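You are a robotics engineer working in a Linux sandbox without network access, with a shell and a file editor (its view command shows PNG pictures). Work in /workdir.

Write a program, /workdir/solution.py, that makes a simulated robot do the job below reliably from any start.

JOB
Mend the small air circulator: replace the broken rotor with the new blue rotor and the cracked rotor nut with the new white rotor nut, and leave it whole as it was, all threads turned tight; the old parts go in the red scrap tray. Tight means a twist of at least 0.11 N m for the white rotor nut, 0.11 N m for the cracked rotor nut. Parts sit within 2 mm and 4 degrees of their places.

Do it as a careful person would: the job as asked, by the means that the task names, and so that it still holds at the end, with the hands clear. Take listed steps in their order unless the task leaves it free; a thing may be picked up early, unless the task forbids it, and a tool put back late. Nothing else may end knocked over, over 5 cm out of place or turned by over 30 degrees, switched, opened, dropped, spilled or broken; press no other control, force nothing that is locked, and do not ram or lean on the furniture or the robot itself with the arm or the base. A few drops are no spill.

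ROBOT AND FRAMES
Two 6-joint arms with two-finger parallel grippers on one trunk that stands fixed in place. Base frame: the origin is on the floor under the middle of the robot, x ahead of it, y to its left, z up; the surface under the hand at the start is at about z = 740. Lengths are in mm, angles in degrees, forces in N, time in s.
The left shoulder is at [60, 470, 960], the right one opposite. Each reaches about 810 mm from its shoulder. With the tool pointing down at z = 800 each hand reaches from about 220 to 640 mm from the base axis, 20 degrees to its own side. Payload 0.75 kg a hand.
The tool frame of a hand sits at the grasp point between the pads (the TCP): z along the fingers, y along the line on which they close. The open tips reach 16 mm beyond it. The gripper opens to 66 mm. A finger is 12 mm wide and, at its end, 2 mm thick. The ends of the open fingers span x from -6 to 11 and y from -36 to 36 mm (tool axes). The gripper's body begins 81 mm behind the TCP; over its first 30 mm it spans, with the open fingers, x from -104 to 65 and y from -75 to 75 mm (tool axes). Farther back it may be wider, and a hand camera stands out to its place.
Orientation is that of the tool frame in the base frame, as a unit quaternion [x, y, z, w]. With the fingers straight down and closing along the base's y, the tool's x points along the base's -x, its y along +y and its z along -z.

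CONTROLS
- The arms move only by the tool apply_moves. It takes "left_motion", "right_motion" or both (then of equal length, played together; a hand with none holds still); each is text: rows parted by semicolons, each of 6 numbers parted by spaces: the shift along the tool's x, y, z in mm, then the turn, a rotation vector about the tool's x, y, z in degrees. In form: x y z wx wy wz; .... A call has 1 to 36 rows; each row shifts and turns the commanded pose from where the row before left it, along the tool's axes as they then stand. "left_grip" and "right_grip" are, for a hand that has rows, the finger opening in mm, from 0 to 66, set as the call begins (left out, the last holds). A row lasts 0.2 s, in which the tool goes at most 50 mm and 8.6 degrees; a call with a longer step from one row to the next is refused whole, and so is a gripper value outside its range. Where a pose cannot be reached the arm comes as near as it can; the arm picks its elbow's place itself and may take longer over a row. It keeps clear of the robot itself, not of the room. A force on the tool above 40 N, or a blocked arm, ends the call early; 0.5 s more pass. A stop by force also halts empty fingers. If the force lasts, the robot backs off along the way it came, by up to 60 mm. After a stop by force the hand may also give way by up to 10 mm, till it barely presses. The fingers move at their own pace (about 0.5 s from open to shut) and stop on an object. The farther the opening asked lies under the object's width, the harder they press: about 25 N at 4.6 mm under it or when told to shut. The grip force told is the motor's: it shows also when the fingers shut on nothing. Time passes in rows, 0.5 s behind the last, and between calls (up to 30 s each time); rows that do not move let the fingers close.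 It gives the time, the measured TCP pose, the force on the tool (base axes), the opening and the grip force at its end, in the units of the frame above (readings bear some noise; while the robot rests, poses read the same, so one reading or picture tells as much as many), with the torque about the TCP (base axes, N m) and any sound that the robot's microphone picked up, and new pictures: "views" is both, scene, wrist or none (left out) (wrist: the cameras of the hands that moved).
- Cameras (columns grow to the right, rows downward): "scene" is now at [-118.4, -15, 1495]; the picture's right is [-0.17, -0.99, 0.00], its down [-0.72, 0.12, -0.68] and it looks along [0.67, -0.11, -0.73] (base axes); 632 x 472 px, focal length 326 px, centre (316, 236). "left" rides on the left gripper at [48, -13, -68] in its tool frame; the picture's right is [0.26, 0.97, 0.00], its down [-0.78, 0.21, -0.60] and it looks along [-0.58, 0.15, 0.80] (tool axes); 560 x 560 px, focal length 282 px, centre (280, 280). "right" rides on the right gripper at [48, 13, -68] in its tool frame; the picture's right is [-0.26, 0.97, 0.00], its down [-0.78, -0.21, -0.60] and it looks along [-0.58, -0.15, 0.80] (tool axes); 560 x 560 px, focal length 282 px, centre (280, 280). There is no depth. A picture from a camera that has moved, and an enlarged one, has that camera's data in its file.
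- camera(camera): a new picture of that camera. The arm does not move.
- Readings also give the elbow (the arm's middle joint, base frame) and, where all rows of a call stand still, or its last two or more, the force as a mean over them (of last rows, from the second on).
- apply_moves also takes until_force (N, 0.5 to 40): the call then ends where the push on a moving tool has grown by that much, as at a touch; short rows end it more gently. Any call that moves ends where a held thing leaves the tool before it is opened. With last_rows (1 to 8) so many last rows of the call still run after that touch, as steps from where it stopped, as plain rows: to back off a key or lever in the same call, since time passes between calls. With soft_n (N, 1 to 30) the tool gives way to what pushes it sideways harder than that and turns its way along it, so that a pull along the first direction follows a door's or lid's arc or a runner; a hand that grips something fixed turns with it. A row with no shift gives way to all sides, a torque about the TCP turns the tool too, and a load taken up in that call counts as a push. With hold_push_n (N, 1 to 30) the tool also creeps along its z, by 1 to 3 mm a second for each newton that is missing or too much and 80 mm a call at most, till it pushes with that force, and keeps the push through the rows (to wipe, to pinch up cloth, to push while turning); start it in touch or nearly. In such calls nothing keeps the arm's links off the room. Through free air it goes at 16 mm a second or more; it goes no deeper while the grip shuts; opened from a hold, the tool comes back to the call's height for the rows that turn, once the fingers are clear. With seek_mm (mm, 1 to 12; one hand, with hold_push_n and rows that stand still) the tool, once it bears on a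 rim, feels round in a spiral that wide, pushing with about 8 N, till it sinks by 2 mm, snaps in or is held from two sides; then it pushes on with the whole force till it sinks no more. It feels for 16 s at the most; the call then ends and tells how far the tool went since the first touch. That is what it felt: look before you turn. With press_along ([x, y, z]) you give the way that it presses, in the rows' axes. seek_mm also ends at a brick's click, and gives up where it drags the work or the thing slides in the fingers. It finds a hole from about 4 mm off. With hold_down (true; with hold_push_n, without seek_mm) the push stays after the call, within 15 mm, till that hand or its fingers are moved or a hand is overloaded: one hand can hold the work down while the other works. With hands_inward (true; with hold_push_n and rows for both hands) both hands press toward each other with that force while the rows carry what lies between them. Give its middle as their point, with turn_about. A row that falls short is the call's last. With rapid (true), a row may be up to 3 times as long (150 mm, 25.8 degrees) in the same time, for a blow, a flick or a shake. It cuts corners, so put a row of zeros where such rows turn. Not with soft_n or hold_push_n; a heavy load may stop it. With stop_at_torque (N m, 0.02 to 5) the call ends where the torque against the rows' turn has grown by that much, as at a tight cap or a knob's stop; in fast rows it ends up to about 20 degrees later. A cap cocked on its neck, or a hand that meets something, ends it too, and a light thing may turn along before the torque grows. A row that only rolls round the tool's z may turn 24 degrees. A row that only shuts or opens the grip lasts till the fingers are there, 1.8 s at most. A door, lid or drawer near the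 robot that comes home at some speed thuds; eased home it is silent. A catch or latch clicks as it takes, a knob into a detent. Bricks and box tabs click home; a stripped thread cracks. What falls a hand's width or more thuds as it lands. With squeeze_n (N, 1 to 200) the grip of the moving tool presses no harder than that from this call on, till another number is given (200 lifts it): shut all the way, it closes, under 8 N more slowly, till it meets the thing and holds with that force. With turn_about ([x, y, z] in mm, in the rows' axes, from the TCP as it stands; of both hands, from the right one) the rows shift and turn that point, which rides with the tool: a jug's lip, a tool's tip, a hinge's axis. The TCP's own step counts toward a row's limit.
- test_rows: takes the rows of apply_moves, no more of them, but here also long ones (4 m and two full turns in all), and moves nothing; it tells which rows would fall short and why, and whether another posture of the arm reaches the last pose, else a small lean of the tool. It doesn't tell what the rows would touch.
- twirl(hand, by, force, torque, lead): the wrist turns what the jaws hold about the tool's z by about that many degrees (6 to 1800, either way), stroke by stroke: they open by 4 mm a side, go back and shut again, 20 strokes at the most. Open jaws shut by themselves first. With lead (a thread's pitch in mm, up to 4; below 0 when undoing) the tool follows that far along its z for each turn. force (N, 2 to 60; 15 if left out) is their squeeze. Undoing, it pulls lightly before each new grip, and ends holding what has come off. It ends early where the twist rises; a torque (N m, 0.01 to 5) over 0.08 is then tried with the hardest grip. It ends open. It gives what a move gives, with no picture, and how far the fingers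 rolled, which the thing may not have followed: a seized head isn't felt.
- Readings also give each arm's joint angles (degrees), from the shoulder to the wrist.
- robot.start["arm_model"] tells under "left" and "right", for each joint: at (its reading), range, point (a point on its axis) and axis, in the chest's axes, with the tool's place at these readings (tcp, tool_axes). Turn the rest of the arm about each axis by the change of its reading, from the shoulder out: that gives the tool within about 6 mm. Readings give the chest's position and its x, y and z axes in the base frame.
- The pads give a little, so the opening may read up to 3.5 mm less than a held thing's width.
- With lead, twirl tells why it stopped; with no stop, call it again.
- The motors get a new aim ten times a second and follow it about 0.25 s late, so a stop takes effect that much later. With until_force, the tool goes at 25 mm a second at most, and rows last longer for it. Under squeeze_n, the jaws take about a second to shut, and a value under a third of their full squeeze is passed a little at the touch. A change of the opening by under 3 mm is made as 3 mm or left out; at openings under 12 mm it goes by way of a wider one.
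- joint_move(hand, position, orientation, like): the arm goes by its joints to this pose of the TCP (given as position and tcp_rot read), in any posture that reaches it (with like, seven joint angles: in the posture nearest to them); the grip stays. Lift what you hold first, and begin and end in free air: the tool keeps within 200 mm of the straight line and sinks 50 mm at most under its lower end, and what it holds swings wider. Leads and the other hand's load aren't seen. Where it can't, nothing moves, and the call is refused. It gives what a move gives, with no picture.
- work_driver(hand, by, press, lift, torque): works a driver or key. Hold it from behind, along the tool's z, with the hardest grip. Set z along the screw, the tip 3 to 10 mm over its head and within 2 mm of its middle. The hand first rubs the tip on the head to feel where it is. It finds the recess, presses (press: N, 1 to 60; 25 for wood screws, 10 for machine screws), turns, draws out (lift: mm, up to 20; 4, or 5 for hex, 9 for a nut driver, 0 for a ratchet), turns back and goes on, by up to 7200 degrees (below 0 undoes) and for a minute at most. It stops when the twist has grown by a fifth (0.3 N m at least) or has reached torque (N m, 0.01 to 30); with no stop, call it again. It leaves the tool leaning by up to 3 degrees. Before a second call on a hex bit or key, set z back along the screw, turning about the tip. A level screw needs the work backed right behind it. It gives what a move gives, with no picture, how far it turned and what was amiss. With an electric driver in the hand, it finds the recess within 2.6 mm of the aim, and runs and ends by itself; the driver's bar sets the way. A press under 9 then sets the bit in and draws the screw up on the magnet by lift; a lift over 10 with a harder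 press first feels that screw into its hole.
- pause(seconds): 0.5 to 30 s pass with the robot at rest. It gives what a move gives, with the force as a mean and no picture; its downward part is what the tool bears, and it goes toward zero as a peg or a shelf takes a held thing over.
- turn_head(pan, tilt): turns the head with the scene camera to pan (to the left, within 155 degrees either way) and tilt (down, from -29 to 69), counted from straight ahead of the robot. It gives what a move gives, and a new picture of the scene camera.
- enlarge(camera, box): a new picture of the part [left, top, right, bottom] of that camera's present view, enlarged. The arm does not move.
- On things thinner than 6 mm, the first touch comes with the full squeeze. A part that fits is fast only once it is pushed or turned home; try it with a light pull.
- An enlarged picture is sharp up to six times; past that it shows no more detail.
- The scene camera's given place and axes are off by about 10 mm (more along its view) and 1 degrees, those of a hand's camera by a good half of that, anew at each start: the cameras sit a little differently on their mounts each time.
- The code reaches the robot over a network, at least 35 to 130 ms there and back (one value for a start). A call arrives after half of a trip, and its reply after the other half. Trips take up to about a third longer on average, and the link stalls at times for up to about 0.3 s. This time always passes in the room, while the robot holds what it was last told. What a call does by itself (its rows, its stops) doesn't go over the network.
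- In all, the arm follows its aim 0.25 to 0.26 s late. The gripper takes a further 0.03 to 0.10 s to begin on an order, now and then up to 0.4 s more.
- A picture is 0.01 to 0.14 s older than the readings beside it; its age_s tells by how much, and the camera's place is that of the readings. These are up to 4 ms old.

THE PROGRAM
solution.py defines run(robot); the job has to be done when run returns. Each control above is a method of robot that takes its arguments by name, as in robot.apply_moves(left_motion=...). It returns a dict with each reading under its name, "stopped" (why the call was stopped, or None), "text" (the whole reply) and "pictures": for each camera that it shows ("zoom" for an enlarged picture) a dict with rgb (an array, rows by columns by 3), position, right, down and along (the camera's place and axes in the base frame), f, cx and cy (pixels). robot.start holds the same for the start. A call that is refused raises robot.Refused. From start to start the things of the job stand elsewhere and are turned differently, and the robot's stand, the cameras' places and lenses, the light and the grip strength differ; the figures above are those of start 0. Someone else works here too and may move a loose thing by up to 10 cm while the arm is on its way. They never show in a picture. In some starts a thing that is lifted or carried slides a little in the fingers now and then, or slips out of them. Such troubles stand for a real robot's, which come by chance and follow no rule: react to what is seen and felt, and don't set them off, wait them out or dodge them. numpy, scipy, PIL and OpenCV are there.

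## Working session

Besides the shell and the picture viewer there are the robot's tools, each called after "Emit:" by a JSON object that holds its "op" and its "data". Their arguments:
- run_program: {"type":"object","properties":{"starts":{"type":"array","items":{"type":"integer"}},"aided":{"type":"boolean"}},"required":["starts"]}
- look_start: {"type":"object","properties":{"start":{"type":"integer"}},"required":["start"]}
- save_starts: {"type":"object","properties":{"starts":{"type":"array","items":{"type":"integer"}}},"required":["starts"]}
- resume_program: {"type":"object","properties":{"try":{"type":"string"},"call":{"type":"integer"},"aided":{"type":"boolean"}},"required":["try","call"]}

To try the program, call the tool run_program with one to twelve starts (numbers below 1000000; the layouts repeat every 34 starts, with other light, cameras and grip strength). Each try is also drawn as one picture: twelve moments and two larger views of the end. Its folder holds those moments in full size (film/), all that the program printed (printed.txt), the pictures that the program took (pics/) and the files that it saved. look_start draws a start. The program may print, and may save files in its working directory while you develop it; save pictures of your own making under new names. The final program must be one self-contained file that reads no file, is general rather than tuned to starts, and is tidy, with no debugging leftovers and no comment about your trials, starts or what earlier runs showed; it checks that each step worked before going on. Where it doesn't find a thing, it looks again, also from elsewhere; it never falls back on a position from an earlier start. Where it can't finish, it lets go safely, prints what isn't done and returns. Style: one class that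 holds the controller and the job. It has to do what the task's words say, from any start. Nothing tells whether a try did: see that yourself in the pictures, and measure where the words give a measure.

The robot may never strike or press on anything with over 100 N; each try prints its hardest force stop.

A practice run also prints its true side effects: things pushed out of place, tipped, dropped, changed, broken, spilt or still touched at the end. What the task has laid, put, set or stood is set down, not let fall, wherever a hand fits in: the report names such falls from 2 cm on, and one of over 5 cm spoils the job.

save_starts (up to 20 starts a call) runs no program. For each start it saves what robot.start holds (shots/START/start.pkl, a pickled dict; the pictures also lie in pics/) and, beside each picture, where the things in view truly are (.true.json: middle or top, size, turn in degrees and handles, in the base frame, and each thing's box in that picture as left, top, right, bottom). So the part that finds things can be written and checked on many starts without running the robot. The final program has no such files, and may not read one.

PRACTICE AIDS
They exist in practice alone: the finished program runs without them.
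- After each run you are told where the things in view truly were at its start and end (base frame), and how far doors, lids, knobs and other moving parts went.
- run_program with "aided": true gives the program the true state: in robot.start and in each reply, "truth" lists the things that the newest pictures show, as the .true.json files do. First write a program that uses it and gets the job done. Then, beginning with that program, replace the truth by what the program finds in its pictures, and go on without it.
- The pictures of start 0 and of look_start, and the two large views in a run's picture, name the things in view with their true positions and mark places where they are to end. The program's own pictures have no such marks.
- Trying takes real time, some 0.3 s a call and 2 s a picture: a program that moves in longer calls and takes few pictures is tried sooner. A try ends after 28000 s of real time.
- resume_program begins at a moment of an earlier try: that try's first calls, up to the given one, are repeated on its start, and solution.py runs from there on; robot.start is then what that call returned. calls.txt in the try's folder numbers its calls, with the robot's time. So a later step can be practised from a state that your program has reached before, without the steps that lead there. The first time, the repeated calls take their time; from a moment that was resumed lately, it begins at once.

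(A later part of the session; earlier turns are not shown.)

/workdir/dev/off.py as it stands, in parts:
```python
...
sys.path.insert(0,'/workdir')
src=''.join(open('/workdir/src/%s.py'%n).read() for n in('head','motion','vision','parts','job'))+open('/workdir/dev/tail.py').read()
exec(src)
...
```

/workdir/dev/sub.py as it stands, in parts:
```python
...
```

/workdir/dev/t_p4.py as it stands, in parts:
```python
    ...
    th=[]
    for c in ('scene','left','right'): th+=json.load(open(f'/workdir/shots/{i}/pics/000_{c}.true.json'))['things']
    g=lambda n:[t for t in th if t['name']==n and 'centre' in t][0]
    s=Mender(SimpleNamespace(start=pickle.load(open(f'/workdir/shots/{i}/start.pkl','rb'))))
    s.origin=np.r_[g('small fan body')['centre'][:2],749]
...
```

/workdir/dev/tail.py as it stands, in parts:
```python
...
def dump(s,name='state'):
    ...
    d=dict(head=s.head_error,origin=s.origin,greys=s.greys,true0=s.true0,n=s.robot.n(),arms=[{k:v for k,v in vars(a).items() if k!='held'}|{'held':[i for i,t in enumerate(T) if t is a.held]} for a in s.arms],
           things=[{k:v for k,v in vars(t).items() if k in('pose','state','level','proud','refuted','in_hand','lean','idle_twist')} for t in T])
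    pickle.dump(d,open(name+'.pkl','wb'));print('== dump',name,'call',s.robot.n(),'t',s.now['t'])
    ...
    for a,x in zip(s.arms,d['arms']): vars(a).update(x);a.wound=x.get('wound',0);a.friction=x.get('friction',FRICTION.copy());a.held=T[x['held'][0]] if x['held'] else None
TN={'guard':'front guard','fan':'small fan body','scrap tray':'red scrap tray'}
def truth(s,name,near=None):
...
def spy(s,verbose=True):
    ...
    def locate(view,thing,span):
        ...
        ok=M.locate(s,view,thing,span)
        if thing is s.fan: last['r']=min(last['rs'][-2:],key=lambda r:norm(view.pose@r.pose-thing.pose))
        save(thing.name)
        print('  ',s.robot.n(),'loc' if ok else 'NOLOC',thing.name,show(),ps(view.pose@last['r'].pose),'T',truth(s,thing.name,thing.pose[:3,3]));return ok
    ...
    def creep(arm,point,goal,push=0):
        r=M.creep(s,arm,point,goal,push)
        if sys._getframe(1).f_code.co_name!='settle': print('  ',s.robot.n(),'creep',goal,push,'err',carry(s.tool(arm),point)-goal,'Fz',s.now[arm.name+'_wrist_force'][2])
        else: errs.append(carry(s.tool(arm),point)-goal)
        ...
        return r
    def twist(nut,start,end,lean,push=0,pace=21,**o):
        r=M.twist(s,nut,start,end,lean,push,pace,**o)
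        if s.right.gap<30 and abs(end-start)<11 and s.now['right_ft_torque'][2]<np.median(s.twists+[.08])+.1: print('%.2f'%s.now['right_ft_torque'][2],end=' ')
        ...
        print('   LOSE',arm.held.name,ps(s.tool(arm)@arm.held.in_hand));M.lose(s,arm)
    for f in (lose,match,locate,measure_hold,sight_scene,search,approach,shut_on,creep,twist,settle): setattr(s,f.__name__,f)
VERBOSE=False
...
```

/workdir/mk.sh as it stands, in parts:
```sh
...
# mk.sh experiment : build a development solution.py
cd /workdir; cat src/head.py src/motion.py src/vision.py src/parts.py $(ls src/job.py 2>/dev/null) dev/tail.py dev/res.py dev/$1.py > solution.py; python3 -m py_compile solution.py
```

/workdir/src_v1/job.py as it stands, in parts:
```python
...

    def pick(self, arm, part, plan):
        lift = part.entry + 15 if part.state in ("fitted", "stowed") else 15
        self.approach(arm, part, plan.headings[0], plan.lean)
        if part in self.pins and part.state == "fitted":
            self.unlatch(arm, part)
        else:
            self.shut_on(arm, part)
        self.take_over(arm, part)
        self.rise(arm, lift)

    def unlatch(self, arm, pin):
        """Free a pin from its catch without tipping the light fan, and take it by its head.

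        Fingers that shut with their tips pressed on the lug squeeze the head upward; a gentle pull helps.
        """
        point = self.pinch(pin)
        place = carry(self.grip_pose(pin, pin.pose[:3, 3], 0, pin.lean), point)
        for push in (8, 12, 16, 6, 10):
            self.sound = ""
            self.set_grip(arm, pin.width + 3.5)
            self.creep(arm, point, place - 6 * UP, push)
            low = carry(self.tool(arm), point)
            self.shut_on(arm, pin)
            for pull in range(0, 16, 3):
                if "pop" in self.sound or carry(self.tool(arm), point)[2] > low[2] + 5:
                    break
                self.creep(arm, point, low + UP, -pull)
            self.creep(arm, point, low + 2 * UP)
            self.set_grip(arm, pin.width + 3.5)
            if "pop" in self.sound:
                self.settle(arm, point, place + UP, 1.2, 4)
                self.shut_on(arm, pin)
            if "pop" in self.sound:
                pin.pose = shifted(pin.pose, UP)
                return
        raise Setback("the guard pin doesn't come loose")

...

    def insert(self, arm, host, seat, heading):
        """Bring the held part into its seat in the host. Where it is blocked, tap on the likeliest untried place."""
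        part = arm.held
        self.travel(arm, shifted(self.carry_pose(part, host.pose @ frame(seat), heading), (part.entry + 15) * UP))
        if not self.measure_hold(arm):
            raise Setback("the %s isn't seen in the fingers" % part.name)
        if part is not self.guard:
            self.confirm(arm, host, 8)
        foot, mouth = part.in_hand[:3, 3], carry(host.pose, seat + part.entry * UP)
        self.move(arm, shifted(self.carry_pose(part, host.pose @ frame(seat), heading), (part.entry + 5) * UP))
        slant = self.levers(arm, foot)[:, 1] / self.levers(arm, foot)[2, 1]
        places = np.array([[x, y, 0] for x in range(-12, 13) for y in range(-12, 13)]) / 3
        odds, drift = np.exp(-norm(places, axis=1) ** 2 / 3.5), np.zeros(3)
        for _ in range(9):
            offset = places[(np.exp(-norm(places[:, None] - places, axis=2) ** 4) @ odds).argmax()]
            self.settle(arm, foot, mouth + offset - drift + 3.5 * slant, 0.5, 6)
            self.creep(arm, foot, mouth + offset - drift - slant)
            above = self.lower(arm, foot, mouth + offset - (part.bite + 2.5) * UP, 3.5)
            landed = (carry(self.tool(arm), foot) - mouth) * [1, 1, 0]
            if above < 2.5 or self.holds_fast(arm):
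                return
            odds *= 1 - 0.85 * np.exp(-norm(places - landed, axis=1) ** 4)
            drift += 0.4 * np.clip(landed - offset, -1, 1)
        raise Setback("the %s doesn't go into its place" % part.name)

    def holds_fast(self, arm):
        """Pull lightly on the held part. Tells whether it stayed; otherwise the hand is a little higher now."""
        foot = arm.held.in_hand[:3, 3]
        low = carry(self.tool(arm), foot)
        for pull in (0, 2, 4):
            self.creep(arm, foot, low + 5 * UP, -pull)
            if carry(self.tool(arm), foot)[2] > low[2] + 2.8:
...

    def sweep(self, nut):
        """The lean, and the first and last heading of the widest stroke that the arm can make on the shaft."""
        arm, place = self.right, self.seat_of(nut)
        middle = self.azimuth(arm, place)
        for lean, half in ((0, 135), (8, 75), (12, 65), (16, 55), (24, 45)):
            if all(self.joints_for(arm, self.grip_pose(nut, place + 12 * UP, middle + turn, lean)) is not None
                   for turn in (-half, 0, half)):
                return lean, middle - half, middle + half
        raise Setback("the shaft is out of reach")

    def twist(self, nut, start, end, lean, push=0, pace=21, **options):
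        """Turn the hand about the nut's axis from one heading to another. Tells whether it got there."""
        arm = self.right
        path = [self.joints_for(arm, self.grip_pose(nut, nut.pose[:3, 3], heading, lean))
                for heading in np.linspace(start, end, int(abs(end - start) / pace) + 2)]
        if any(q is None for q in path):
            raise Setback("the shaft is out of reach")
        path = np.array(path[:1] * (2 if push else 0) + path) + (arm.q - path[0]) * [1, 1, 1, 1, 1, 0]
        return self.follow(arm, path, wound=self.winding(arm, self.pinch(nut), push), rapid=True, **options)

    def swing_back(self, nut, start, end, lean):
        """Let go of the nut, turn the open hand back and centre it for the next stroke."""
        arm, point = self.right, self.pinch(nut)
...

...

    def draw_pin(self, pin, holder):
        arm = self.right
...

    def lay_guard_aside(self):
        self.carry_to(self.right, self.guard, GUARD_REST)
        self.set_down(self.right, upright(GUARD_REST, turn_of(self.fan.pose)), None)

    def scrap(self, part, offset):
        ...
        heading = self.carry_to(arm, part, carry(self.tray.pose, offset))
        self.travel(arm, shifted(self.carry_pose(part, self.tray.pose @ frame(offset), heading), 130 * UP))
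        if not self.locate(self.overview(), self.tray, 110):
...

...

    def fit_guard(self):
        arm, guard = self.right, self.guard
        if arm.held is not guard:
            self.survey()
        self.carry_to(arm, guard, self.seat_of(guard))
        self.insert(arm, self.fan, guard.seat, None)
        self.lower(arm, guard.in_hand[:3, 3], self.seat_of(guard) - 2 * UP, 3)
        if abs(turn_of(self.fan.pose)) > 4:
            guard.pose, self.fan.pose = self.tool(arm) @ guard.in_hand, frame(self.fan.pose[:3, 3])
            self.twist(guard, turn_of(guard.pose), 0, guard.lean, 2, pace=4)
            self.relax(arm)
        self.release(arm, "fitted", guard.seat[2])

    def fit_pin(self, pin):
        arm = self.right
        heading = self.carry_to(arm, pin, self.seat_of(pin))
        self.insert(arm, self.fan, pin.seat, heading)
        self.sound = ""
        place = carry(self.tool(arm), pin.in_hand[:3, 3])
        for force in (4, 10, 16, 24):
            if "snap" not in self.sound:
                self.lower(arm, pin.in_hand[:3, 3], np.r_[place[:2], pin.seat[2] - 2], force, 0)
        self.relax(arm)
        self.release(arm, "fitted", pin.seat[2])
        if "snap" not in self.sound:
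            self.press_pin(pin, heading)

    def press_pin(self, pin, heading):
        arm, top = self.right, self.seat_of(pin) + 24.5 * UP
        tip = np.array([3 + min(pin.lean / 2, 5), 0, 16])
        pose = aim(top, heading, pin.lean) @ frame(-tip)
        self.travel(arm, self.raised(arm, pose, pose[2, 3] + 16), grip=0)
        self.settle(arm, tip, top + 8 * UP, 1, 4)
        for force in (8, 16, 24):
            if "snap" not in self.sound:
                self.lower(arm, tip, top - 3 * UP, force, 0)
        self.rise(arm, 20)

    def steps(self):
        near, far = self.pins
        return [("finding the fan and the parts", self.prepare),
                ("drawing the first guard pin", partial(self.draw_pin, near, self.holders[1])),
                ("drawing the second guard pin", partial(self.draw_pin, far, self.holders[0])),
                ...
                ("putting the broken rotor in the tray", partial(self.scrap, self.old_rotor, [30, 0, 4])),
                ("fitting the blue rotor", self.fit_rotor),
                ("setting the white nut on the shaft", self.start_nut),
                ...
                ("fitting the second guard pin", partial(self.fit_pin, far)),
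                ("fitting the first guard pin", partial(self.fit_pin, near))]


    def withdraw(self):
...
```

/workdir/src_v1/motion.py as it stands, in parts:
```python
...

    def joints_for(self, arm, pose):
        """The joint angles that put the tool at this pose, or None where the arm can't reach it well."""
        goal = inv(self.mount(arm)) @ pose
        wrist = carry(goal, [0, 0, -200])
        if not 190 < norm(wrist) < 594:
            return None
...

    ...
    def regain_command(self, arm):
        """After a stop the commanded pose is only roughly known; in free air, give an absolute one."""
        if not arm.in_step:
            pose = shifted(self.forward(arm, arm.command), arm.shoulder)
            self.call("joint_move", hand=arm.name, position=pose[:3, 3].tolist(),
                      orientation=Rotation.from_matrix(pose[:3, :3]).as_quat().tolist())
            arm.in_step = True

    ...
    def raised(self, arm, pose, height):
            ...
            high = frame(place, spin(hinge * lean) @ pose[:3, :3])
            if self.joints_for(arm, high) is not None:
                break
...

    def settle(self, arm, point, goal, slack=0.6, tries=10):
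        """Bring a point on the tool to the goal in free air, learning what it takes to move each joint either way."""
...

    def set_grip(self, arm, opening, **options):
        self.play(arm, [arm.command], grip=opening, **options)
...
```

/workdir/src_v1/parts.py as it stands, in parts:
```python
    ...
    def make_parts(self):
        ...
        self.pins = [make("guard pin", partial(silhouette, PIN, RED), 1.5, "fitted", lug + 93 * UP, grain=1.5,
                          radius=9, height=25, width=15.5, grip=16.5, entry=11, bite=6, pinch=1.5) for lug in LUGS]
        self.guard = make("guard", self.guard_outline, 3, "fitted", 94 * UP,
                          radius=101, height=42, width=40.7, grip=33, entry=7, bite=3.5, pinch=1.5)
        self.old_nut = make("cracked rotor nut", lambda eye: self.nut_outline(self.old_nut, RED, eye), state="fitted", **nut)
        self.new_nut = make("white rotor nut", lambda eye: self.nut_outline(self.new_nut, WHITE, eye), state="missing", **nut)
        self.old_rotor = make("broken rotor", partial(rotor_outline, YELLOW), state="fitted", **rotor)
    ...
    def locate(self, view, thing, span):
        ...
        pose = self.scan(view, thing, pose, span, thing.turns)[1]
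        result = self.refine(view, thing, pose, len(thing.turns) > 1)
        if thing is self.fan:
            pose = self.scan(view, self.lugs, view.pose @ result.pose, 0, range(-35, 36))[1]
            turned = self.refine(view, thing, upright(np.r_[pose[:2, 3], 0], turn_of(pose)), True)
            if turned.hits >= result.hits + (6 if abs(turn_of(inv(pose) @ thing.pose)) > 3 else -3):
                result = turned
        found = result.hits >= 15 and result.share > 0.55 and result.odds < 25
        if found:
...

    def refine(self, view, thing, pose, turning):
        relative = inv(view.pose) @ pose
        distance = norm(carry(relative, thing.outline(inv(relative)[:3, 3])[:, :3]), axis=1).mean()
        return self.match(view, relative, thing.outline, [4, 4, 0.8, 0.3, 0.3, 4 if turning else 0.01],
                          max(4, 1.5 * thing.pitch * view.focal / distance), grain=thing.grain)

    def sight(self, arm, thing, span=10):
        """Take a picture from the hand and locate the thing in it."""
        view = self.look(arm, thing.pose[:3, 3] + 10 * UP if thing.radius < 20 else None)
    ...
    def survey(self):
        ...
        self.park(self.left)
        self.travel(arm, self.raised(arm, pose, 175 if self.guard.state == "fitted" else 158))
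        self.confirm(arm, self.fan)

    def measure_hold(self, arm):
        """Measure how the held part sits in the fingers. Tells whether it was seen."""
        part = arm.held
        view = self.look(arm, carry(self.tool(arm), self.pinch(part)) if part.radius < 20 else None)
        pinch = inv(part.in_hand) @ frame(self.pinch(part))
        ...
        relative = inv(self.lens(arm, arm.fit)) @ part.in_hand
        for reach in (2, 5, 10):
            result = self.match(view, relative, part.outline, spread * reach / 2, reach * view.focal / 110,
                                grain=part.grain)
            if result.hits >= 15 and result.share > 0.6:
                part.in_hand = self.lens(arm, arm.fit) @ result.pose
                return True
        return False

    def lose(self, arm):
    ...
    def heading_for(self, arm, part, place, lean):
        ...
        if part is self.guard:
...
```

```bash
cd /workdir && for r in 024_start0 029_start0 040_start5 041_start9 046_start5 049_start17 049_start26; do echo == $r; grep -h -B2 -A3 "left the tool" runs/$r/out.txt | sed 's/lag \[[^]]*\]//; s/  */ /g; s/\[ /[/g' | grep -v '^ File\|^ [~^]\|^Trace' | cut -c1-190 | head -7; done; cat dev/tl.py dev/jl.py
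```

```text
== 024_start0
7 76 503.5 [10.67 -2.4 126.85] [15.21 -8.44 126.54] pull 2.2 -2.1 [([11.0, -8.0, 118.0], -29.0, 0)] | [([10.0, -8.0, 55.0], -80.0, 0)]
8 82 513.4 [13.71 -2.1 125.36] [18.28 -12.02 124.41] pull 1.3 -2.1 [([14.0, -11.0, 117.0], -172.0, 2)] | [([13.0, -11.0, 55.0], -75.0, 0)]
 STOP 87 apply_moves stopped in row 4 (right hand): the held thing left the tool; the commanded pose is now the measured one
9 88 521.9 [16.7 -4.02 126.75] [11.53 5.78 124.39] pull 2.0 -2.4 [([14.0, -11.0, 115.0], 56.0, 0)] | [([14.0, -11.0, 55.0], -75.0, 0)]
10 94 533.2 [16.02 4.4 127.78] [15.36 3.6 123.77] pull 1.8 -2.1 [([14.0, -12.0, 114.0], -164.0, 0)] | [([14.0, -12.0, 55.0], -75.0, 0)]
11 100 543.0 [19.43 3.17 129.38] [15.91 5.24 122.06] pull 3.4 -1.1 [([13.0, -11.0, 114.0], 12.0, 0)] | [([13.0, -11.0, 55.0], -74.0, 0)]
== 029_start0
 49 loc guard pin h40 s1.00 o0 [0. -91.9 92.8] y0.1 t0.0 T [0, -92, 93] y0 t0
 shut 51 pt [0.5 -92.1 113.4] F [0.8 0.9 4.6] Mz -0.06 gap 15.6
 STOP 54 apply_moves stopped in row 9 (right hand): the held thing left the tool; the commanded pose is now the measured one
 main(s)
== 040_start5
 119 loc guard h39 s0.97 o0 [0.9 1.2 93.8] y0.5 t0.0 T [1, 1, 94] y0 t0
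 shut 124 pt [2.4 1.4 131.9] F [1.9 1.7 0.7] Mz -0.05 gap 40.6
 STOP 128 apply_moves stopped in row 6 (right hand): the held thing left the tool; the commanded pose is now the measured one
 SOUND 128 thud
== 041_start9
 243 loc broken rotor h93 s0.73 o1 [0.2 0.8 71.5] y-21.3 t0.1 T [-7, -3, 72] y0 t0
 shut 247 pt [1.3 0.9 94.2] F [1. -0.1 -0.4] Mz 0.07 gap 30.7
 STOP 248 apply_moves stopped in row 6 (right hand): the held thing left the tool; the commanded pose is now the measured one
 SETBACK 248 [('broken rotor', '[-7, -3, 72] y-2 t0')]
While putting the broken rotor in the tray: the broken rotor slipped out of the fingers.
 search broken rotor [50. 176. 0.] y-57.3 t0.0 T [-7, -3, 72] y-2 t0
== 046_start5
 498 loc guard h39 s1.00 o0 [-20.9 -420.9 -8.8] y-2.5 t0.1 T [-21, -421, -9] y-2 t0
 shut 501 pt [-18.2 -420.8 29.1] F [1.1 -0.4 0.3] Mz 0.01 gap 40.6
 STOP 503 apply_moves stopped in row 1 (right hand): the held thing left the tool; the commanded pose is now the measured one
 SETBACK 503 [('guard', '[-20, -422, -9] y-2 t0')]
While fitting the guard: the guard slipped out of the fingers.
 509 loc fan h86 s0.80 o0 [-5.9 -2.1 0. ] y1.4 t0.0 T [-6, -2, 0] y1 t0
== 049_start17
 101 creep [-0.9 93.9 112.9] -9 err [2.9 -1. 1.1] Fz -6.3
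 102 creep [-0.9 93.9 112.9] -12 err [7.2 -3.2 4.7] Fz -5.9
 STOP 103 apply_moves stopped in row 1 (right hand): the held thing left the tool; the commanded pose is now the measured one
 103 creep [-0.9 93.9 113.9] 0 err [-2.4 3.6 -3.4] Fz -0.7
 106 creep [0.4 92.1 109.8] 16 err [-12.9 4.6 -14.5] Fz 1.3
 shut 108 pt [-15.4 100.5 93.1] F [4.7 6.8 2.8] Mz -0.01 gap 29.6
== 049_start26
 tw 195 110 p0.9 [0.5 -1.8 13.2] Mz -0.07 j6 -0.69 
 199 loc fan h33 s0.75 o2 [-2.8 2.4 0.8] y-0.5 t0.2 T [-2, 0, 0] y-1 t0
 STOP 205 apply_moves stopped in row 1 (right hand): the held thing left the tool; the commanded pose is now the measured one
 SETBACK 206 []
While unscrewing the cracked nut: the fingers didn't close on the cracked rotor nut.
 212 loc fan h114 s0.88 o0 [-1.7 0.4 0.1] y-1.0 t0.0 T [-2, 0, 0] y-1 t0
"""tl.py run first last [name]: call table"""
import pickle,sys,numpy as np
run,a,b=sys.argv[1],int(sys.argv[2]),int(sys.argv[3]);name=sys.argv[4] if len(sys.argv)>4 else None
L=pickle.load(open('/workdir/runs/%s/log.pkl'%run,'rb'))
base=int(open('/workdir/runs/%s/calls.txt'%run).read().split('\n')[-2].split()[0])-len(L)+1
for i,(n,k,r,_) in enumerate(L):
    if not a<=i+base<=b: continue
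    h='left' if 'left_motion' in k else 'right'
    T=[(t['centre'],t['yaw'],t['tilt']) for t in r.get('truth',[]) if t['name']==name and 'centre' in t]
    if h+'_position' in r: print(i+base,r['t'],h[0],k.get(h+'_motion','').count(';')+1,k.get(h+'_grip',''),r[h+'_position'],r[h+'_wrist_force'],'gap',r[h+'_finger_gap'],r[h+'_finger_force'],r.get('heard',''),(r['stopped'] or '')[:50],T)
    else: print(i+base,n,T)
"""jl.py run first last: joint command minus joint, right arm"""
exec(open('/workdir/dev/off.py').read())
np.set_printoptions(precision=2,suppress=True,linewidth=200)
run,a,b=sys.argv[1],int(sys.argv[2]),int(sys.argv[3])
s,L=mk(run);arm=s.right;cmd=None
base=int(open('/workdir/runs/%s/calls.txt'%run).read().split('\n')[-2].split()[0])-len(L)+1
for i,(n,k,r,_) in enumerate(L):
    if 'right_position' not in r: continue
    q0=arm.q;s.now=r;s.read_arm(arm)
    if n=='joint_move' and k['hand']=='right': cmd=frame(np.array(k['position'])-arm.shoulder,Rotation.from_quat(k['orientation']).as_matrix())
    if 'right_motion' in k and cmd is not None:
        for row in k['right_motion'].split(';'): cmd=cmd@nudge(np.array(row.split(),float))
        if r['stopped']: cmd=s.forward(arm,arm.q)
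        if a<=i+base<=b:
            c=s.inverse(arm,cmd,arm.q);print(i+base,k['right_motion'].count(';')+1,'dq',arm.q-q0,'lag',c-arm.q,r['right_wrist_force'],r['right_ft_torque'])
print(arm.q)
```

```bash
cd /workdir && python3 dev/tl.py 040_start5 124 130 'front guard'; python3 dev/tl.py 041_start9 246 250 'broken rotor'; python3 dev/tl.py 046_start5 500 505 'front guard'; grep -A4 "STOP 128" runs/040_start5/out.txt | cut -c1-150; python3 - <<'EOF'
import pickle
L=pickle.load(open('/workdir/runs/040_start5/log.pkl','rb'))
for i in (127,128): print(L[i][2]['text'][:420]);print(L[i][1].get('right_motion'))
EOF
```

```text
124 199.0 r 1 0.0 [475.7, -134.4, 889.5] [1.9, 1.7, 0.7] gap 40.6 33.2   [([471.0, -134.0, 864.0], -89.0, 0)]
125 200.5 r 4  [475.5, -133.9, 907.0] [0.0, 0.8, -4.0] gap 40.6 32.9   [([470.0, -134.0, 882.0], -89.0, 1)]
126 201.9 r 4  [475.0, -134.5, 930.8] [0.2, -1.1, -3.3] gap 40.6 33.2   [([470.0, -134.0, 905.0], -89.0, 1)]
127 206.6 r 20  [452.5, -553.7, 937.6] [-5.1, 2.0, -1.2] gap 40.6 33.4   [([450.0, -553.0, 909.0], -89.0, 0)]
128 208.4 r 9  [452.1, -552.8, 851.6] [1.1, -0.4, 1.3] gap 0.0 26.2 thud stopped in row 6 (right hand): the held thing left [([457.0, -561.0, 761.0], -93.0, 0)]
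246 392.5 r 1  [421.4, -176.4, 853.5] [-1.4, -2.3, -0.7] gap 44.4 0.1   [([413.0, -188.0, 835.0], -90.0, 0)]
247 394.0 r 1 0.0 [421.8, -177.0, 853.7] [1.0, -0.1, -0.4] gap 30.7 33.1   [([413.0, -188.0, 835.0], -90.0, 0)]
248 396.2 r 6  [423.5, -175.4, 902.2] [-0.2, -0.4, 0.2] gap 0.0 25.2  stopped in row 6 (right hand): the held thing left [([413.0, -188.0, 835.0], -92.0, 0)]
249 397.0 r 1  [422.8, -175.9, 898.9] [0.9, 1.0, 1.8] gap 0.0 25.0   [([413.0, -188.0, 835.0], -92.0, 0)]
250 400.4 r 14  [334.6, -443.6, 992.2] [4.8, 0.8, 0.9] gap 0.0 25.6   [([413.0, -188.0, 835.0], -92.0, 0)]
500 770.0 r 1  [451.6, -553.3, 789.4] [-2.4, 0.1, -0.5] gap 54.6 0.0   [([449.0, -556.0, 761.0], -92.0, 0)]
501 771.5 r 1 0.0 [453.2, -553.3, 789.4] [1.1, -0.4, 0.3] gap 40.6 33.1   [([450.0, -555.0, 761.0], -92.0, 0)]
502 772.7 r 3  [454.8, -553.4, 802.7] [-0.7, 0.0, -3.4] gap 42.0 0.1   [([452.0, -555.0, 765.0], -92.0, 0)]
503 773.8 r 9  [454.6, -553.3, 803.6] [-1.0, 0.8, 0.5] gap 0.0 25.2  stopped in row 1 (right hand): the held thing left [([450.0, -557.0, 761.0], -92.0, 0)]
504 774.6 r 1  [455.8, -553.4, 803.7] [0.0, 0.2, -2.4] gap 0.0 25.3   [([450.0, -557.0, 761.0], -92.0, 0)]
505 776.3 r 5  [461.6, -555.8, 849.7] [-1.3, -0.3, -3.1] gap 0.0 26.3   [([450.0, -557.0, 761.0], -92.0, 0)]
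  STOP 128 apply_moves stopped in row 6 (right hand): the held thing left the tool; the commanded pose is now the measured one
  SOUND 128 thud
Traceback (most recent call last):
  File "solution.py", line 1393, in run
    main(s)
t: 206.6
left_position: [330.1, 459.1, 990.7]
left_tcp_rot: [-0.014, 1.0, -0.021, 0.004]
left_wrist_force: [-0.8, -0.4, -2.1]
left_ft_torque: [0.03, -0.05, 0.04]
left_finger_gap: 66.0
left_finger_force: 0.1
left_joint angles: [0.6, -15.3, 0.0, 119.7, 2.4, 75.2, 1.5]
left_elbow: [38.1, 470.0, 1265.0]
right_position: [452.5, -553.7, 937.6]
right_tcp_rot: [0.002, 1.0, -0.02, -0.012]
right_wrist_force: [-5.1, 2.0, -1.2]

0.432 -8.270 10.980 0.908 1.071 0.115;0.316 -7.704 0.504 0.009 0.048 -0.020;0.521 -12.629 0.815 0.013 0.077 -0.032;0.718 -17.241 1.090 0.015 0.103 -0.043;0.904 -21.428 1.317 0.015 0.123 -0.054;1.075 -25.085 1.487 0.012 0.137 -0.062;1.229 -28.123 1.594 0.008 0.144 -0.068;1.359 -30.466 1.637 0.003 0.145 -0.072;1.460 -32.058 1.616 -0.002 0.140 -0.074;1.527 -32.861 1.539 -0.006 0.130 -0.073;1.556 -32.855 1.416 -0.009 0.116 -0.071;1.544 -32.041 1.259 -0.010 0.101 -0.067;1.490 -30.441 1.083 -0.009 0.084 -0.062;1.394 -28.093 0.900 -0.008 0.068 -0.055;1.259 -25.056 0.722 -0.006 0.054 -0.048;-4.388 -22.027 -2.647 0.064 -0.725 -0.005;2.085 -17.074 5.890 -0.104 1.093 -0.066;0.678 -12.748 0.300 -0.010 0.019 -0.022;0.419 -7.776 0.176 -0.006 0.010 -0.013;0.142 -2.613 0.058 -0.002 0.003 -0.004
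t: 208.4
left_position: [330.1, 459.1, 990.7]
left_tcp_rot: [-0.014, 1.0, -0.021, 0.004]
left_wrist_force: [-0.6, 0.4, -1.7]
left_ft_torque: [0.02, -0.02, -0.01]
left_finger_gap: 66.0
left_finger_force: 0.1
left_joint angles: [0.6, -15.3, 0.0, 119.7, 2.4, 75.2, 1.5]
left_elbow: [38.1, 470.0, 1265.0]
right_position: [452.1, -552.8, 851.6]
right_tcp_rot: [-0.005, 1.0, -0.018, -0.011]
right_wrist_force: [1.1, -0.4, 1.3]
5.089 1.748 9.217 -0.171 0.981 -0.045;-0.258 0.316 10.218 0.039 -0.019 -0.111;-0.427 0.707 15.658 -0.031 -0.044 -0.126;-0.526 0.916 19.203 -0.046 -0.056 -0.161;-0.545 0.957 20.434 -0.058 -0.062 -0.168;-0.496 0.879 19.201 -0.063 -0.060 -0.155;-0.392 0.698 15.653 -0.058 -0.050 -0.123;-0.249 0.445 10.217 -0.041 -0.033 -0.079;-0.085 0.152 3.548 -0.015 -0.012 -0.027
```

```bash
cd /workdir && python3 - <<'EOF'
exec(open('/workdir/dev/sub.py').read())
sub('motion',
'''    def joints_for(self, arm, pose):
        """The joint angles that put the tool at this pose, or None where the arm can't reach it well."""''',
'''    def joints_for(self, arm, pose, spare=0):
        """The joint angles that put the tool at this pose, or None where the arm can't reach so far beyond it."""''',
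"190 < norm(wrist) < 594:","190 + spare < norm(wrist) < 596 - spare:",
'''        """After a stop the commanded pose is only roughly known; in free air, give an absolute one."""
        if not arm.in_step:
            pose = shifted(self.forward(arm, arm.command), arm.shoulder)
            self.call("joint_move", hand=arm.name, position=pose[:3, 3].tolist(),
                      orientation=Rotation.from_matrix(pose[:3, :3]).as_quat().tolist())''',
'''        """Rows only add up, and a stop loses their count; in free air, command an absolute pose again."""
        if not arm.in_step or not arm.held:
            pose = shifted(self.forward(arm, arm.command), arm.shoulder)
            self.call("joint_move", hand=arm.name, position=pose[:3, 3].tolist(),
                      orientation=Rotation.from_matrix(pose[:3, :3]).as_quat().tolist(),
                      like=list(self.now[arm.name + "_joint angles"]))''',
'''            if self.joints_for(arm, high) is not None:''','''            if self.joints_for(arm, high, 4) is not None:''')
t=open('src/motion.py').read()
a=t.index('    def settle(');b=t.index('    def set_grip(')
t=t[:a]+'''    def slant(self, arm, point):
        """The way that a point on the tool goes as the shoulder alone lifts it by a millimetre."""
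        lever = self.levers(arm, point)[:, 1]
        return lever / lever[2]

    def settle(self, arm, point, goal, slack=0.6, tries=10):
        """Bring a point on the tool to the goal in free air, learning what it takes to move each joint either way.

        A small miss in height is left, if the shoulder alone would lead from there to the goal. Gives the miss.
        """
        for attempt in range(tries + 1):
            miss = carry(self.tool(arm), point) - goal
            left = self.slant(arm, point) * miss[2] * (abs(miss[2]) < 1.4)
            if norm(miss - left) < slack or attempt == tries:
                return miss
            before = arm.q
            asked = self.creep(arm, point, goal + left)
            way, drift = np.sign(asked), (arm.q - before)[2]
            short = way * (before + asked - arm.q)
            short = np.clip(np.where(short > 0.8 * np.abs(asked), np.maximum(short, 0.1), short), -0.5, 0.5)
            arm.sag = arm.sag + 0.35 * short * way
            arm.sag[2] -= (drift + 0.6 * FRICTION[2] * np.sign(drift)) * (abs(drift) > 0.08)
            arm.friction = np.clip(arm.friction + 0.35 * short * [1, 0, 0, 0, 1, 0], FRICTION / 2, FRICTION + 0.3)

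    def lower(self, arm, point, level, force, way=UP):
        """Lower a point on the tool to this level in short steps, unless it bears with this force first.

        Gives the height that it has then.
        """
        push, idle, place = 0, 1.5, carry(self.tool(arm), point)
        for _ in range(24):
            step = min(place[2] - level, 2)
            if step < 0.6 or push > force + 4:
                break
            self.creep(arm, point, place - step * way, push)
            before, place = place, carry(self.tool(arm), point)
            short, borne = step - (before - place)[2], self.now[arm.name + "_wrist_force"][2]
            if short < 0.3 * step:
                idle = min(idle, borne)
            elif short > 0.6 * step and borne > idle + force:
                break
            push += 0.7 * short * max(1, force / 6 * (short > 0))
        return place[2]

    def rock(self, arm, angle):
        """Roll the hand to and fro while it bears on."""
        shares = np.sin(np.linspace(0, 2 * np.pi, 13))
        self.play(arm, [arm.command + np.eye(6)[5] * angle * share for share in shares[1:]])

'''+t[b:]
open('src/motion.py','w').write(t)

sub('parts',
'''        result = self.refine(view, thing, pose, len(thing.turns) > 1)
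        if thing is self.fan:
            pose = self.scan(view, self.lugs, view.pose @ result.pose, 0, range(-35, 36))[1]
            turned = self.refine(view, thing, upright(np.r_[pose[:2, 3], 0], turn_of(pose)), True)
            if turned.hits >= result.hits + (6 if abs(turn_of(inv(pose) @ thing.pose)) > 3 else -3):
                result = turned
''','''        relative = inv(view.pose) @ pose
        distance = norm(carry(relative, thing.outline(inv(relative)[:3, 3])[:, :3]), axis=1).mean()
        doubt = 1 if view.camera == "right" else 3
        turn = 4 if len(thing.turns) > 1 else 1.5 if thing is self.fan else 0.01
        result = self.match(view, relative, thing.outline, [4, 4, 0.8 * doubt, 0.3 * doubt, 0.3 * doubt, turn],
                            max(4, 1.5 * thing.pitch * view.focal / distance), grain=thing.grain)
''',
'''    def refine(self, view, thing, pose, turning):
        relative = inv(view.pose) @ pose
        distance = norm(carry(relative, thing.outline(inv(relative)[:3, 3])[:, :3]), axis=1).mean()
        return self.match(view, relative, thing.outline, [4, 4, 0.8, 0.3, 0.3, 4 if turning else 0.01],
                          max(4, 1.5 * thing.pitch * view.focal / distance), grain=thing.grain)

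''','',
'''        self.travel(arm, self.raised(arm, pose, 175 if self.guard.state == "fitted" else 158))
        self.confirm(arm, self.fan)
''','''        self.travel(arm, self.raised(arm, pose, 175 if self.guard.state == "fitted" else 158))
        view = self.look(arm)
        self.locate(view, self.fan, 24)
        self.fan.pose = self.scan(view, self.lugs, self.fan.pose, 0, range(-35, 36))[1]
        if not self.locate(view, self.fan, 2):
            raise Setback("the fan isn't seen where it should be")
''',
'''        for reach in (2, 5, 10):
            result = self.match(view, relative, part.outline, spread * reach / 2, reach * view.focal / 110,
                                grain=part.grain)
            if result.hits >= 15 and result.share > 0.6:
                part.in_hand = self.lens(arm, arm.fit) @ result.pose
                return True
        return False
''','''        starts = [(2, 0), (5, 0), (10, 0)] + [(4, turn) for turn in (-3, 3) if part is self.guard]
        result = max((self.match(view, relative, part.outline, spread * reach / 2, reach * view.focal / 110,
                                 np.eye(6)[5] * turn, part.grain) for reach, turn in starts),
                     key=lambda result: result.hits - result.odds)
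        seen = result.hits >= 15 and result.share > 0.6
        if seen:
            part.in_hand = self.lens(arm, arm.fit) @ result.pose
        return seen
''',
"shifted(poses[k], lift * UP)) is not None","shifted(poses[k], lift * UP), 10) is not None",
"width=15.5, grip=16.5, entry=11, bite=6,","width=14.6, grip=16.5, entry=11, bite=7,",
"entry=7, bite=3.5,","entry=7, bite=4.2,")

t=open('src/job.py').read()
def between(a,b,new):
    global t
    i=t.index('    def %s('%a);j=t.index('    def %s('%b) if not b.startswith('#') else t.index('    '+b)
    t=t[:i]+new+t[j:]
between('pick','release','''    def pick(self, arm, part, plan):
        lift = part.entry + 15 if part.state in ("fitted", "stowed") else 15
        self.approach(arm, part, plan.headings[0], plan.lean)
        if part in self.pins:
            self.take_pin(arm, part)
        else:
            self.shut_on(arm, part)
            self.take_over(arm, part)
        self.rise(arm, lift)

    def take_pin(self, arm, pin):
        """Take a pin under its collar, and ease it up without tipping the light fan.

        Fingers that shut with their tips pressed on the lug squeeze the collar upward, out of the catch.
        """
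        point, state = self.pinch(pin), pin.state
        place = carry(self.tool(arm), point)
        for push in (8, 12, 16) if pin.latched else (4,):
            self.set_grip(arm, pin.width + 5)
            self.lower(arm, point, place[2] - 9, push)
            self.sound, low = "", carry(self.tool(arm), point)
            self.shut_on(arm, pin)
            pin.pose = shifted(pin.pose, UP)
            self.take_over(arm, pin)
            for pull in range(0, push + 1, 2):
                self.creep(arm, point, low + 5 * UP, -pull)
                pin.latched = pin.latched and "pop" not in self.sound or "snap" in self.sound
                if carry(self.tool(arm), point)[2] > low[2] + 3:
                    break
            if not pin.latched:
                return
            self.lower(arm, point, low[2], 3)
            arm.held, pin.state, pin.pose = None, state, shifted(pin.pose, -UP)
        raise Setback("the guard pin doesn't come loose")

''')
between('insert','holds_fast','''    def insert(self, arm, host, seat, heading):
        """Bring the held part into its seat in the host. Where it is blocked, tap on the likeliest untried place."""
        part = arm.held
        self.travel(arm, shifted(self.carry_pose(part, host.pose @ frame(seat), heading), (part.entry + 15) * UP))
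        if not self.measure_hold(arm):
            raise Setback("the %s isn't seen in the fingers" % part.name)
        if part is not self.guard:
            self.confirm(arm, host, 8)
        foot, mouth = part.in_hand[:3, 3], carry(host.pose, seat + part.entry * UP)
        self.move(arm, shifted(self.carry_pose(part, host.pose @ frame(seat), heading), (part.entry + 6) * UP))
        slant = self.slant(arm, foot)
        places = np.array([[x, y, 0] for x in range(-12, 13) for y in range(-12, 13)]) / 3
        odds = np.exp(-norm(places, axis=1) ** 2 / 3.5)
        for _ in range(7):
            offset = places[(np.exp(-norm(places[:, None] - places, axis=2) ** 4) @ odds).argmax()]
            self.settle(arm, foot, mouth + offset + 3.5 * slant, 0.45, 8)
            landing = carry(self.tool(arm), foot) - mouth
            if self.lower(arm, foot, mouth[2] - 1.5, 3, slant) < mouth[2] + 1:
                self.lower(arm, foot, mouth[2] - part.bite - 2.5, 3)
            if part is self.guard:
                self.rock(arm, 2)
                self.lower(arm, foot, seat[2] - 2, 4)
            rim = carry(self.tool(arm) @ part.in_hand, LUGS * (part is self.guard))
            if rim[:, 2].max() < mouth[2] - part.bite or part is self.new_nut and self.holds_fast(arm):
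                return
            odds *= 1 - 0.85 * np.exp(-norm(places - landing + landing[2] * slant, axis=1) ** 4)
            here = carry(self.tool(arm), foot)
            self.creep(arm, foot, here + (mouth[2] + 3.5 - here[2]) * slant)
        raise Setback("the %s doesn't go into its place" % part.name)

''')
between('sweep','swing_back','''    def sweep(self, nut):
        """The lean, and the first and last heading of the widest stroke that the arm can make on the shaft."""
        arm, place = self.right, self.seat_of(nut)
        middle = self.azimuth(arm, place)
        for lean, half in ((0, 135), (8, 75), (16, 55)):
            if all(self.joints_for(arm, self.grip_pose(nut, place + 12 * UP, middle + turn, lean), 4) is not None
                   for turn in (-half, 0, half)):
                return lean, middle - half, middle + half
        raise Setback("the shaft is out of reach")

    def twist(self, part, start, end, lean, push=0, pace=21, shift=np.zeros(3)):
        """Turn the hand about the part's axis from one heading to another, taking that axis along by a shift."""
        arm, count = self.right, int(max(abs(end - start), norm(shift)) / pace) + 2
        path = [self.joints_for(arm, self.grip_pose(part, part.pose[:3, 3] + share * shift, start + share * (end - start), lean))
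                for share in np.linspace(0, 1, count)]
        if any(q is None for q in path):
            raise Setback("the %s is out of reach" % part.name)
        path = np.array(path[:1] * (2 if push else 0) + path) + (arm.q - path[0]) * [1, 1, 1, 1, 1, 0]
        if not self.follow(arm, path, wound=self.winding(arm, self.pinch(part), push), rapid=True):
            raise Setback("the hand was stopped at the %s" % part.name)

''')
between('draw_pin','lay_guard_aside','''    def working_place(self):
        """A pose of the fan in easy reach, with both lugs equally far away, that leaves room at the other parts."""
        arm, home = self.right, self.fan.pose
        azimuth, reach = self.azimuth(arm, home[:3, 3]), norm((home - self.mount(arm))[:2, 3])
        for distance in (520, 532, 544, 556):
            place = self.fan.pose = upright(home[:3, 3] - max(reach - distance, 0) * along(azimuth), azimuth)
            self.follow_fan()
            if self.plan(arm, self.new_nut, [self.new_nut.pose[:3, 3], self.seat_of(self.new_nut)], (0, 5, 10)):
                break
        self.fan.pose = home
        self.follow_fan()
        return place

    def slide_fan(self, target):
        """Slide and turn the closed fan on its board by the guard's hub."""
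        arm, guard = self.right, self.guard
        for _ in range(4):
            self.survey()
            shift, turn = (target - self.fan.pose)[:3, 3] * [1, 1, 0], turn_of(inv(self.fan.pose) @ target)
            if norm(shift) < 12 and abs(turn) < 7:
                return
            start = self.azimuth(arm, target[:3, 3]) - turn / 2
            leans = [lean for lean in range(0, 41, 4) if all(
                self.joints_for(arm, self.grip_pose(guard, guard.pose[:3, 3] + end * shift, start + end * turn, lean), 25)
                is not None for end in (0, 1))]
            if not leans:
                raise Setback("the fan is out of reach")
            self.approach(arm, guard, start, leans[0])
            self.shut_on(arm, guard)
            in_hand = inv(self.tool(arm)) @ guard.pose
            self.twist(guard, start, start + turn, leans[0], 2, 4, shift)
            moved = self.tool(arm) @ in_hand
            self.fan.pose = upright(moved[:3, 3] * [1, 1, 0], turn_of(moved @ inv(guard.pose) @ self.fan.pose))
            self.follow_fan()
            self.relax(arm)
            self.set_grip(arm, guard.width + 14)
        raise Setback("the fan doesn't slide to its place")

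    def draw_fan_near(self):
        self.slide_fan(self.working_place())

    def draw_pin(self, pin, holder):
        arm = self.right
        heading = self.carry_to(arm, pin, holder.pose[:3, 3] + UP)
        self.insert(arm, holder, UP, heading)
        self.release(arm, "stowed", 1)

''')
between('fit_guard','steps','''    def fit_guard(self):
        arm, guard = self.right, self.guard
        if arm.held is not guard:
            self.survey()
        self.carry_to(arm, guard, self.seat_of(guard))
        self.insert(arm, self.fan, guard.seat, None)
        self.relax(arm)
        self.release(arm, "fitted", guard.seat[2])
        self.survey()

    def fit_pin(self, pin):
        arm = self.right
        if pin.state != "fitted":
            heading = self.carry_to(arm, pin, self.seat_of(pin))
            self.sound = ""
            self.insert(arm, self.fan, pin.seat, heading)
            self.release(arm, "fitted", pin.seat[2])
            pin.latched = "snap" in self.sound
        if not pin.latched:
            self.press_pin(pin)

    def press_pin(self, pin):
        """Press the pin home with the shut fingertips, till its catch is heard."""
        arm, top, tip = self.right, self.seat_of(pin) + 24.5 * UP, np.array([3.0, 0, 16])
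        plan = self.need(arm, pin, [self.seat_of(pin)])
        pose = aim(top, plan.headings[0], plan.lean) @ frame(-tip)
        self.travel(arm, self.raised(arm, pose, pose[2, 3] + 14), grip=pin.width + 14)
        self.confirm(arm, self.fan)
        if not self.sight(arm, pin, 4):
            raise Setback("the guard pin isn't seen standing in its lug")
        self.set_grip(arm, 0)
        self.settle(arm, tip, pin.pose[:3, 3] + 30 * UP, 1, 5)
        self.sound = ""
        for force in (8, 16, 26):
            if "snap" not in self.sound:
                self.lower(arm, tip, top[2] - 4, force)
        pin.latched = "snap" in self.sound
        self.relax(arm)
        self.rise(arm, 20)
        if not pin.latched:
            raise Setback("the guard pin doesn't snap home")

''')
t=t.replace('''                ("drawing the first guard pin"''','''                ("drawing the fan into easy reach", self.draw_fan_near),
                ("drawing the first guard pin"''').replace('''partial(self.fit_pin, near))]

''','''partial(self.fit_pin, near)),
                ("putting the fan back in its place", partial(self.slide_fan, frame()))]
''').replace("upright(GUARD_REST, turn_of(self.fan.pose))","frame(GUARD_REST)").replace(
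'''        self.travel(arm, shifted(self.carry_pose(part, self.tray.pose @ frame(offset), heading), 130 * UP))''',
'''        self.travel(arm, self.raised(arm, self.carry_pose(part, self.tray.pose @ frame(offset), heading), 150))''')
open('src/job.py','w').write(t)
sub('parts',"entry=11, bite=7, pinch=1.5) for lug in LUGS]","entry=11, bite=7, pinch=1.5, latched=True)\n                     for lug in LUGS]",
'''            headings = [turn_of(self.fan.pose if place[2] > 50 else part.pose)]''',
'''            headings = [turn_of(self.fan.pose) if place[2] > 50 else 0 if part.state != "loose" else turn_of(part.pose)]''')
sub('/workdir/dev/tail.py',"        if thing is s.fan: last['r']=min(last['rs'][-2:],key=lambda r:norm(view.pose@r.pose-thing.pose))\n","",
"'lean','idle_twist'","'lean','latched'",
"if sys._getframe(1).f_code.co_name!='settle': print(","if sys._getframe(1).f_code.co_name=='lower': lows.append('%.1f/%.1f'%(carry(s.tool(arm),point)[2],s.now[arm.name+'_wrist_force'][2]))\n        elif sys._getframe(1).f_code.co_name!='settle': print(",
"    errs=[]\n","""    errs=[];lows=[]
    def lower(arm,point,level,force,way=UP):
        lows.clear();a=carry(s.tool(arm),point);r=M.lower(s,arm,point,level,force,way)
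        print('  ',s.robot.n(),'lower',a,'to %.1f/%d:'%(level,force),*lows,carry(s.tool(arm),point)[:2]);return r
""",
"def twist(nut,start,end,lean,push=0,pace=21,**o):\n        r=M.twist(s,nut,start,end,lean,push,pace,**o)","def twist(nut,start,end,lean,push=0,pace=21,*o):\n        r=M.twist(s,nut,start,end,lean,push,pace,*o)",
"creep,twist,settle)","creep,twist,settle,lower)")
EOF
cat > dev/t_plan.py <<'EOF'
exec(open('/workdir/dev/off.py').read())
import json
for i in range(34):
    th=[]
    for c in ('scene','left','right'): th+=json.load(open(f'/workdir/shots/{i}/pics/000_{c}.true.json'))['things']
    g=lambda n:[t for t in th if t['name']==n and 'centre' in t][0]
    s=Mender(SimpleNamespace(start=pickle.load(open(f'/workdir/shots/{i}/start.pkl','rb'))))
    s.origin=np.r_[g('small fan body')['centre'][:2],749]
    for t,n in((s.new_nut,'white rotor nut'),(s.new_rotor,'blue rotor'),(s.tray,'red scrap tray')):
        t.pose=upright(np.r_[np.array(g(n)['centre'][:2])-s.origin[:2],0],g(n)['yaw']+90);t.state='loose'
    s.fan.pose=s.working_place();s.follow_fan()
    o='%d R%d drag%d'%(i,norm((s.fan.pose-s.mount(s.right))[:2,3]),norm(s.fan.pose[:2,3]))
    L=lambda d:getattr(d,'lean',None)
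    o+=' pins %s'%[L(s.plan(s.right,p,[p.pose[:3,3],h+UP])) for p,h in zip(s.pins,HOLDERS[::-1])]
    o+=' g %s'%L(s.plan(s.right,s.guard,[s.guard.pose[:3,3],GUARD_REST]))
    s.guard.state='loose';s.guard.pose=upright(GUARD_REST);s.guard.level=-9
    for p,h in zip(s.pins,HOLDERS): p.state='stowed';p.pose=frame(h+UP);p.level=1
    o+=' sw%d'%s.sweep(s.old_nut)[0]
    for p in(s.old_nut,s.old_rotor):
        try: o+=' spot %s'%s.relay_spot(p)[:2].astype(int)
        except Setback: o+=' NOSPOT'
    for p in(s.new_rotor,s.new_nut):
        d=s.plan(s.right,p,[p.pose[:3,3],s.seat_of(p)],range(0,21,5))
        o+=' | '+('direct %d h%d'%(d.lean,d.headings[0]-s.azimuth(s.right,p.pose[:3,3])) if d else 'relay %s'%[L(s.plan(a,p,[p.pose[:3,3]])) for a in s.arms])
        p.state='fitted'
    print(o.replace('  ',' '))
EOF
python3 dev/t_plan.py
```

```text
0 R472 drag0 pins [0, 0] g 0 sw0 spot [-155 225] spot [-155 180] | direct 10 h0 | direct 0 h105
1 R527 drag0 pins [0, 0] g 0 sw0 spot [-155  90] spot [-155 105] | relay [0, None] | direct 0 h-105
2 R499 drag0 pins [0, 0] g 0 sw0 spot [-155 180] spot [-155 180] | direct 20 h0 | direct 0 h0
3 R459 drag0 pins [0, 0] g 0 sw0 spot [-155 180] spot [-155 180] | direct 10 h0 | direct 0 h0
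4 R516 drag0 pins [0, 0] g 0 sw0 spot [-155 225] spot [-155 180] | relay [None, 25] | direct 0 h-15
5 R520 drag9 pins [0, 0] g 0 sw0 spot [-155 135] spot [-155 135] | relay [15, 30] | direct 0 h59
6 R520 drag7 pins [0, 0] g 0 sw0 spot [-155  90] spot [-155 105] | relay [0, None] | direct 0 h0
7 R520 drag77 pins [0, 20] g 0 sw0 spot [-155  45] spot [-155 105] | relay [0, None] | direct 0 h-45
8 R520 drag9 pins [0, 0] g 0 sw0 spot [-155 135] NOSPOT | relay [15, 30] | direct 0 h15
9 R459 drag0 pins [0, 0] g 0 sw0 spot [-155 180] spot [-155 180] | direct 10 h0 | direct 0 h-120
10 R529 drag0 pins [0, 0] g 0 sw0 spot [-155 135] spot [-155 135] | relay [15, 30] | direct 0 h30
11 R491 drag0 pins [0, 0] g 0 sw0 spot [-155 135] spot [-155  90] | direct 10 h0 | direct 0 h30
12 R516 drag0 pins [0, 0] g 0 sw0 spot [-155 225] spot [-155 180] | relay [None, 25] | direct 0 h-75
13 R520 drag7 pins [0, 0] g 0 sw0 spot [-155  90] spot [-155 105] | relay [0, None] | direct 0 h-15
14 R429 drag0 pins [0, 0] g 0 sw0 spot [-155 225] spot [-155 180] | direct 0 h-45 | direct 0 h0
15 R520 drag7 pins [0, 0] g 0 sw0 spot [-155  90] spot [-155 105] | relay [0, None] | direct 0 h0
16 R520 drag9 pins [0, 0] g 0 sw0 spot [-155 135] spot [-155 135] | relay [15, 30] | direct 0 h75
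17 R541 drag0 pins [0, 0] g 0 sw0 spot [-155 180] spot [-155 180] | relay [35, 35] | direct 0 h90
18 R520 drag9 pins [0, 0] g 0 sw0 spot [-155 135] spot [-155 135] | relay [15, 30] | direct 0 h45
19 R520 drag7 pins [0, 0] g 0 sw0 spot [-155  90] spot [-155 105] | relay [0, None] | direct 0 h0
20 R556 drag6 pins [0, 0] g 0 sw0 spot [-155  90] spot [-155 105] | relay [0, 40] | direct 5 h-30
21 R459 drag0 pins [0, 0] g 0 sw0 spot [-155 180] spot [-155 180] | direct 10 h0 | direct 0 h0
22 R532 drag9 pins [0, 0] g 0 sw0 spot [-155 180] spot [-155 180] | relay [35, 30] | direct 0 h75
23 R459 drag0 pins [0, 0] g 0 sw0 spot [-155 180] spot [-155 180] | direct 10 h0 | direct 5 h45
24 R499 drag0 pins [0, 0] g 0 sw0 spot [-155 180] spot [-155 180] | direct 20 h0 | direct 0 h0
25 R520 drag7 pins [0, 0] g 0 sw0 spot [-155  90] spot [-155 105] | relay [0, None] | direct 0 h30
26 R556 drag41 pins [0, 0] g 0 sw0 spot [-155  30] spot [-155 120] | relay [0, None] | direct 0 h-120
27 R529 drag0 pins [0, 0] g 0 sw0 spot [-155 135] spot [-155 135] | relay [15, 30] | direct 0 h29
28 R556 drag6 pins [0, 0] g 0 sw0 spot [-155  90] spot [-155 105] | relay [10, None] | direct 5 h60
29 R520 drag7 pins [0, 0] g 0 sw0 spot [-155  90] spot [-155 105] | relay [0, None] | direct 0 h0
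30 R556 drag28 pins [0, 0] g 0 sw0 spot [-155 180] spot [-155 180] | relay [35, 35] | direct 5 h90
31 R520 drag49 pins [0, 5] g 0 sw0 spot [-155 135] NOSPOT | relay [10, 30] | direct 0 h0
32 R520 drag9 pins [0, 0] g 0 sw0 spot [-155 135] spot [-155 135] | relay [15, 30] | direct 0 h0
33 R556 drag41 pins [0, 0] g 0 sw0 spot [-155  90] spot [-155 135] | relay [0, None] | direct 10 h-45
```

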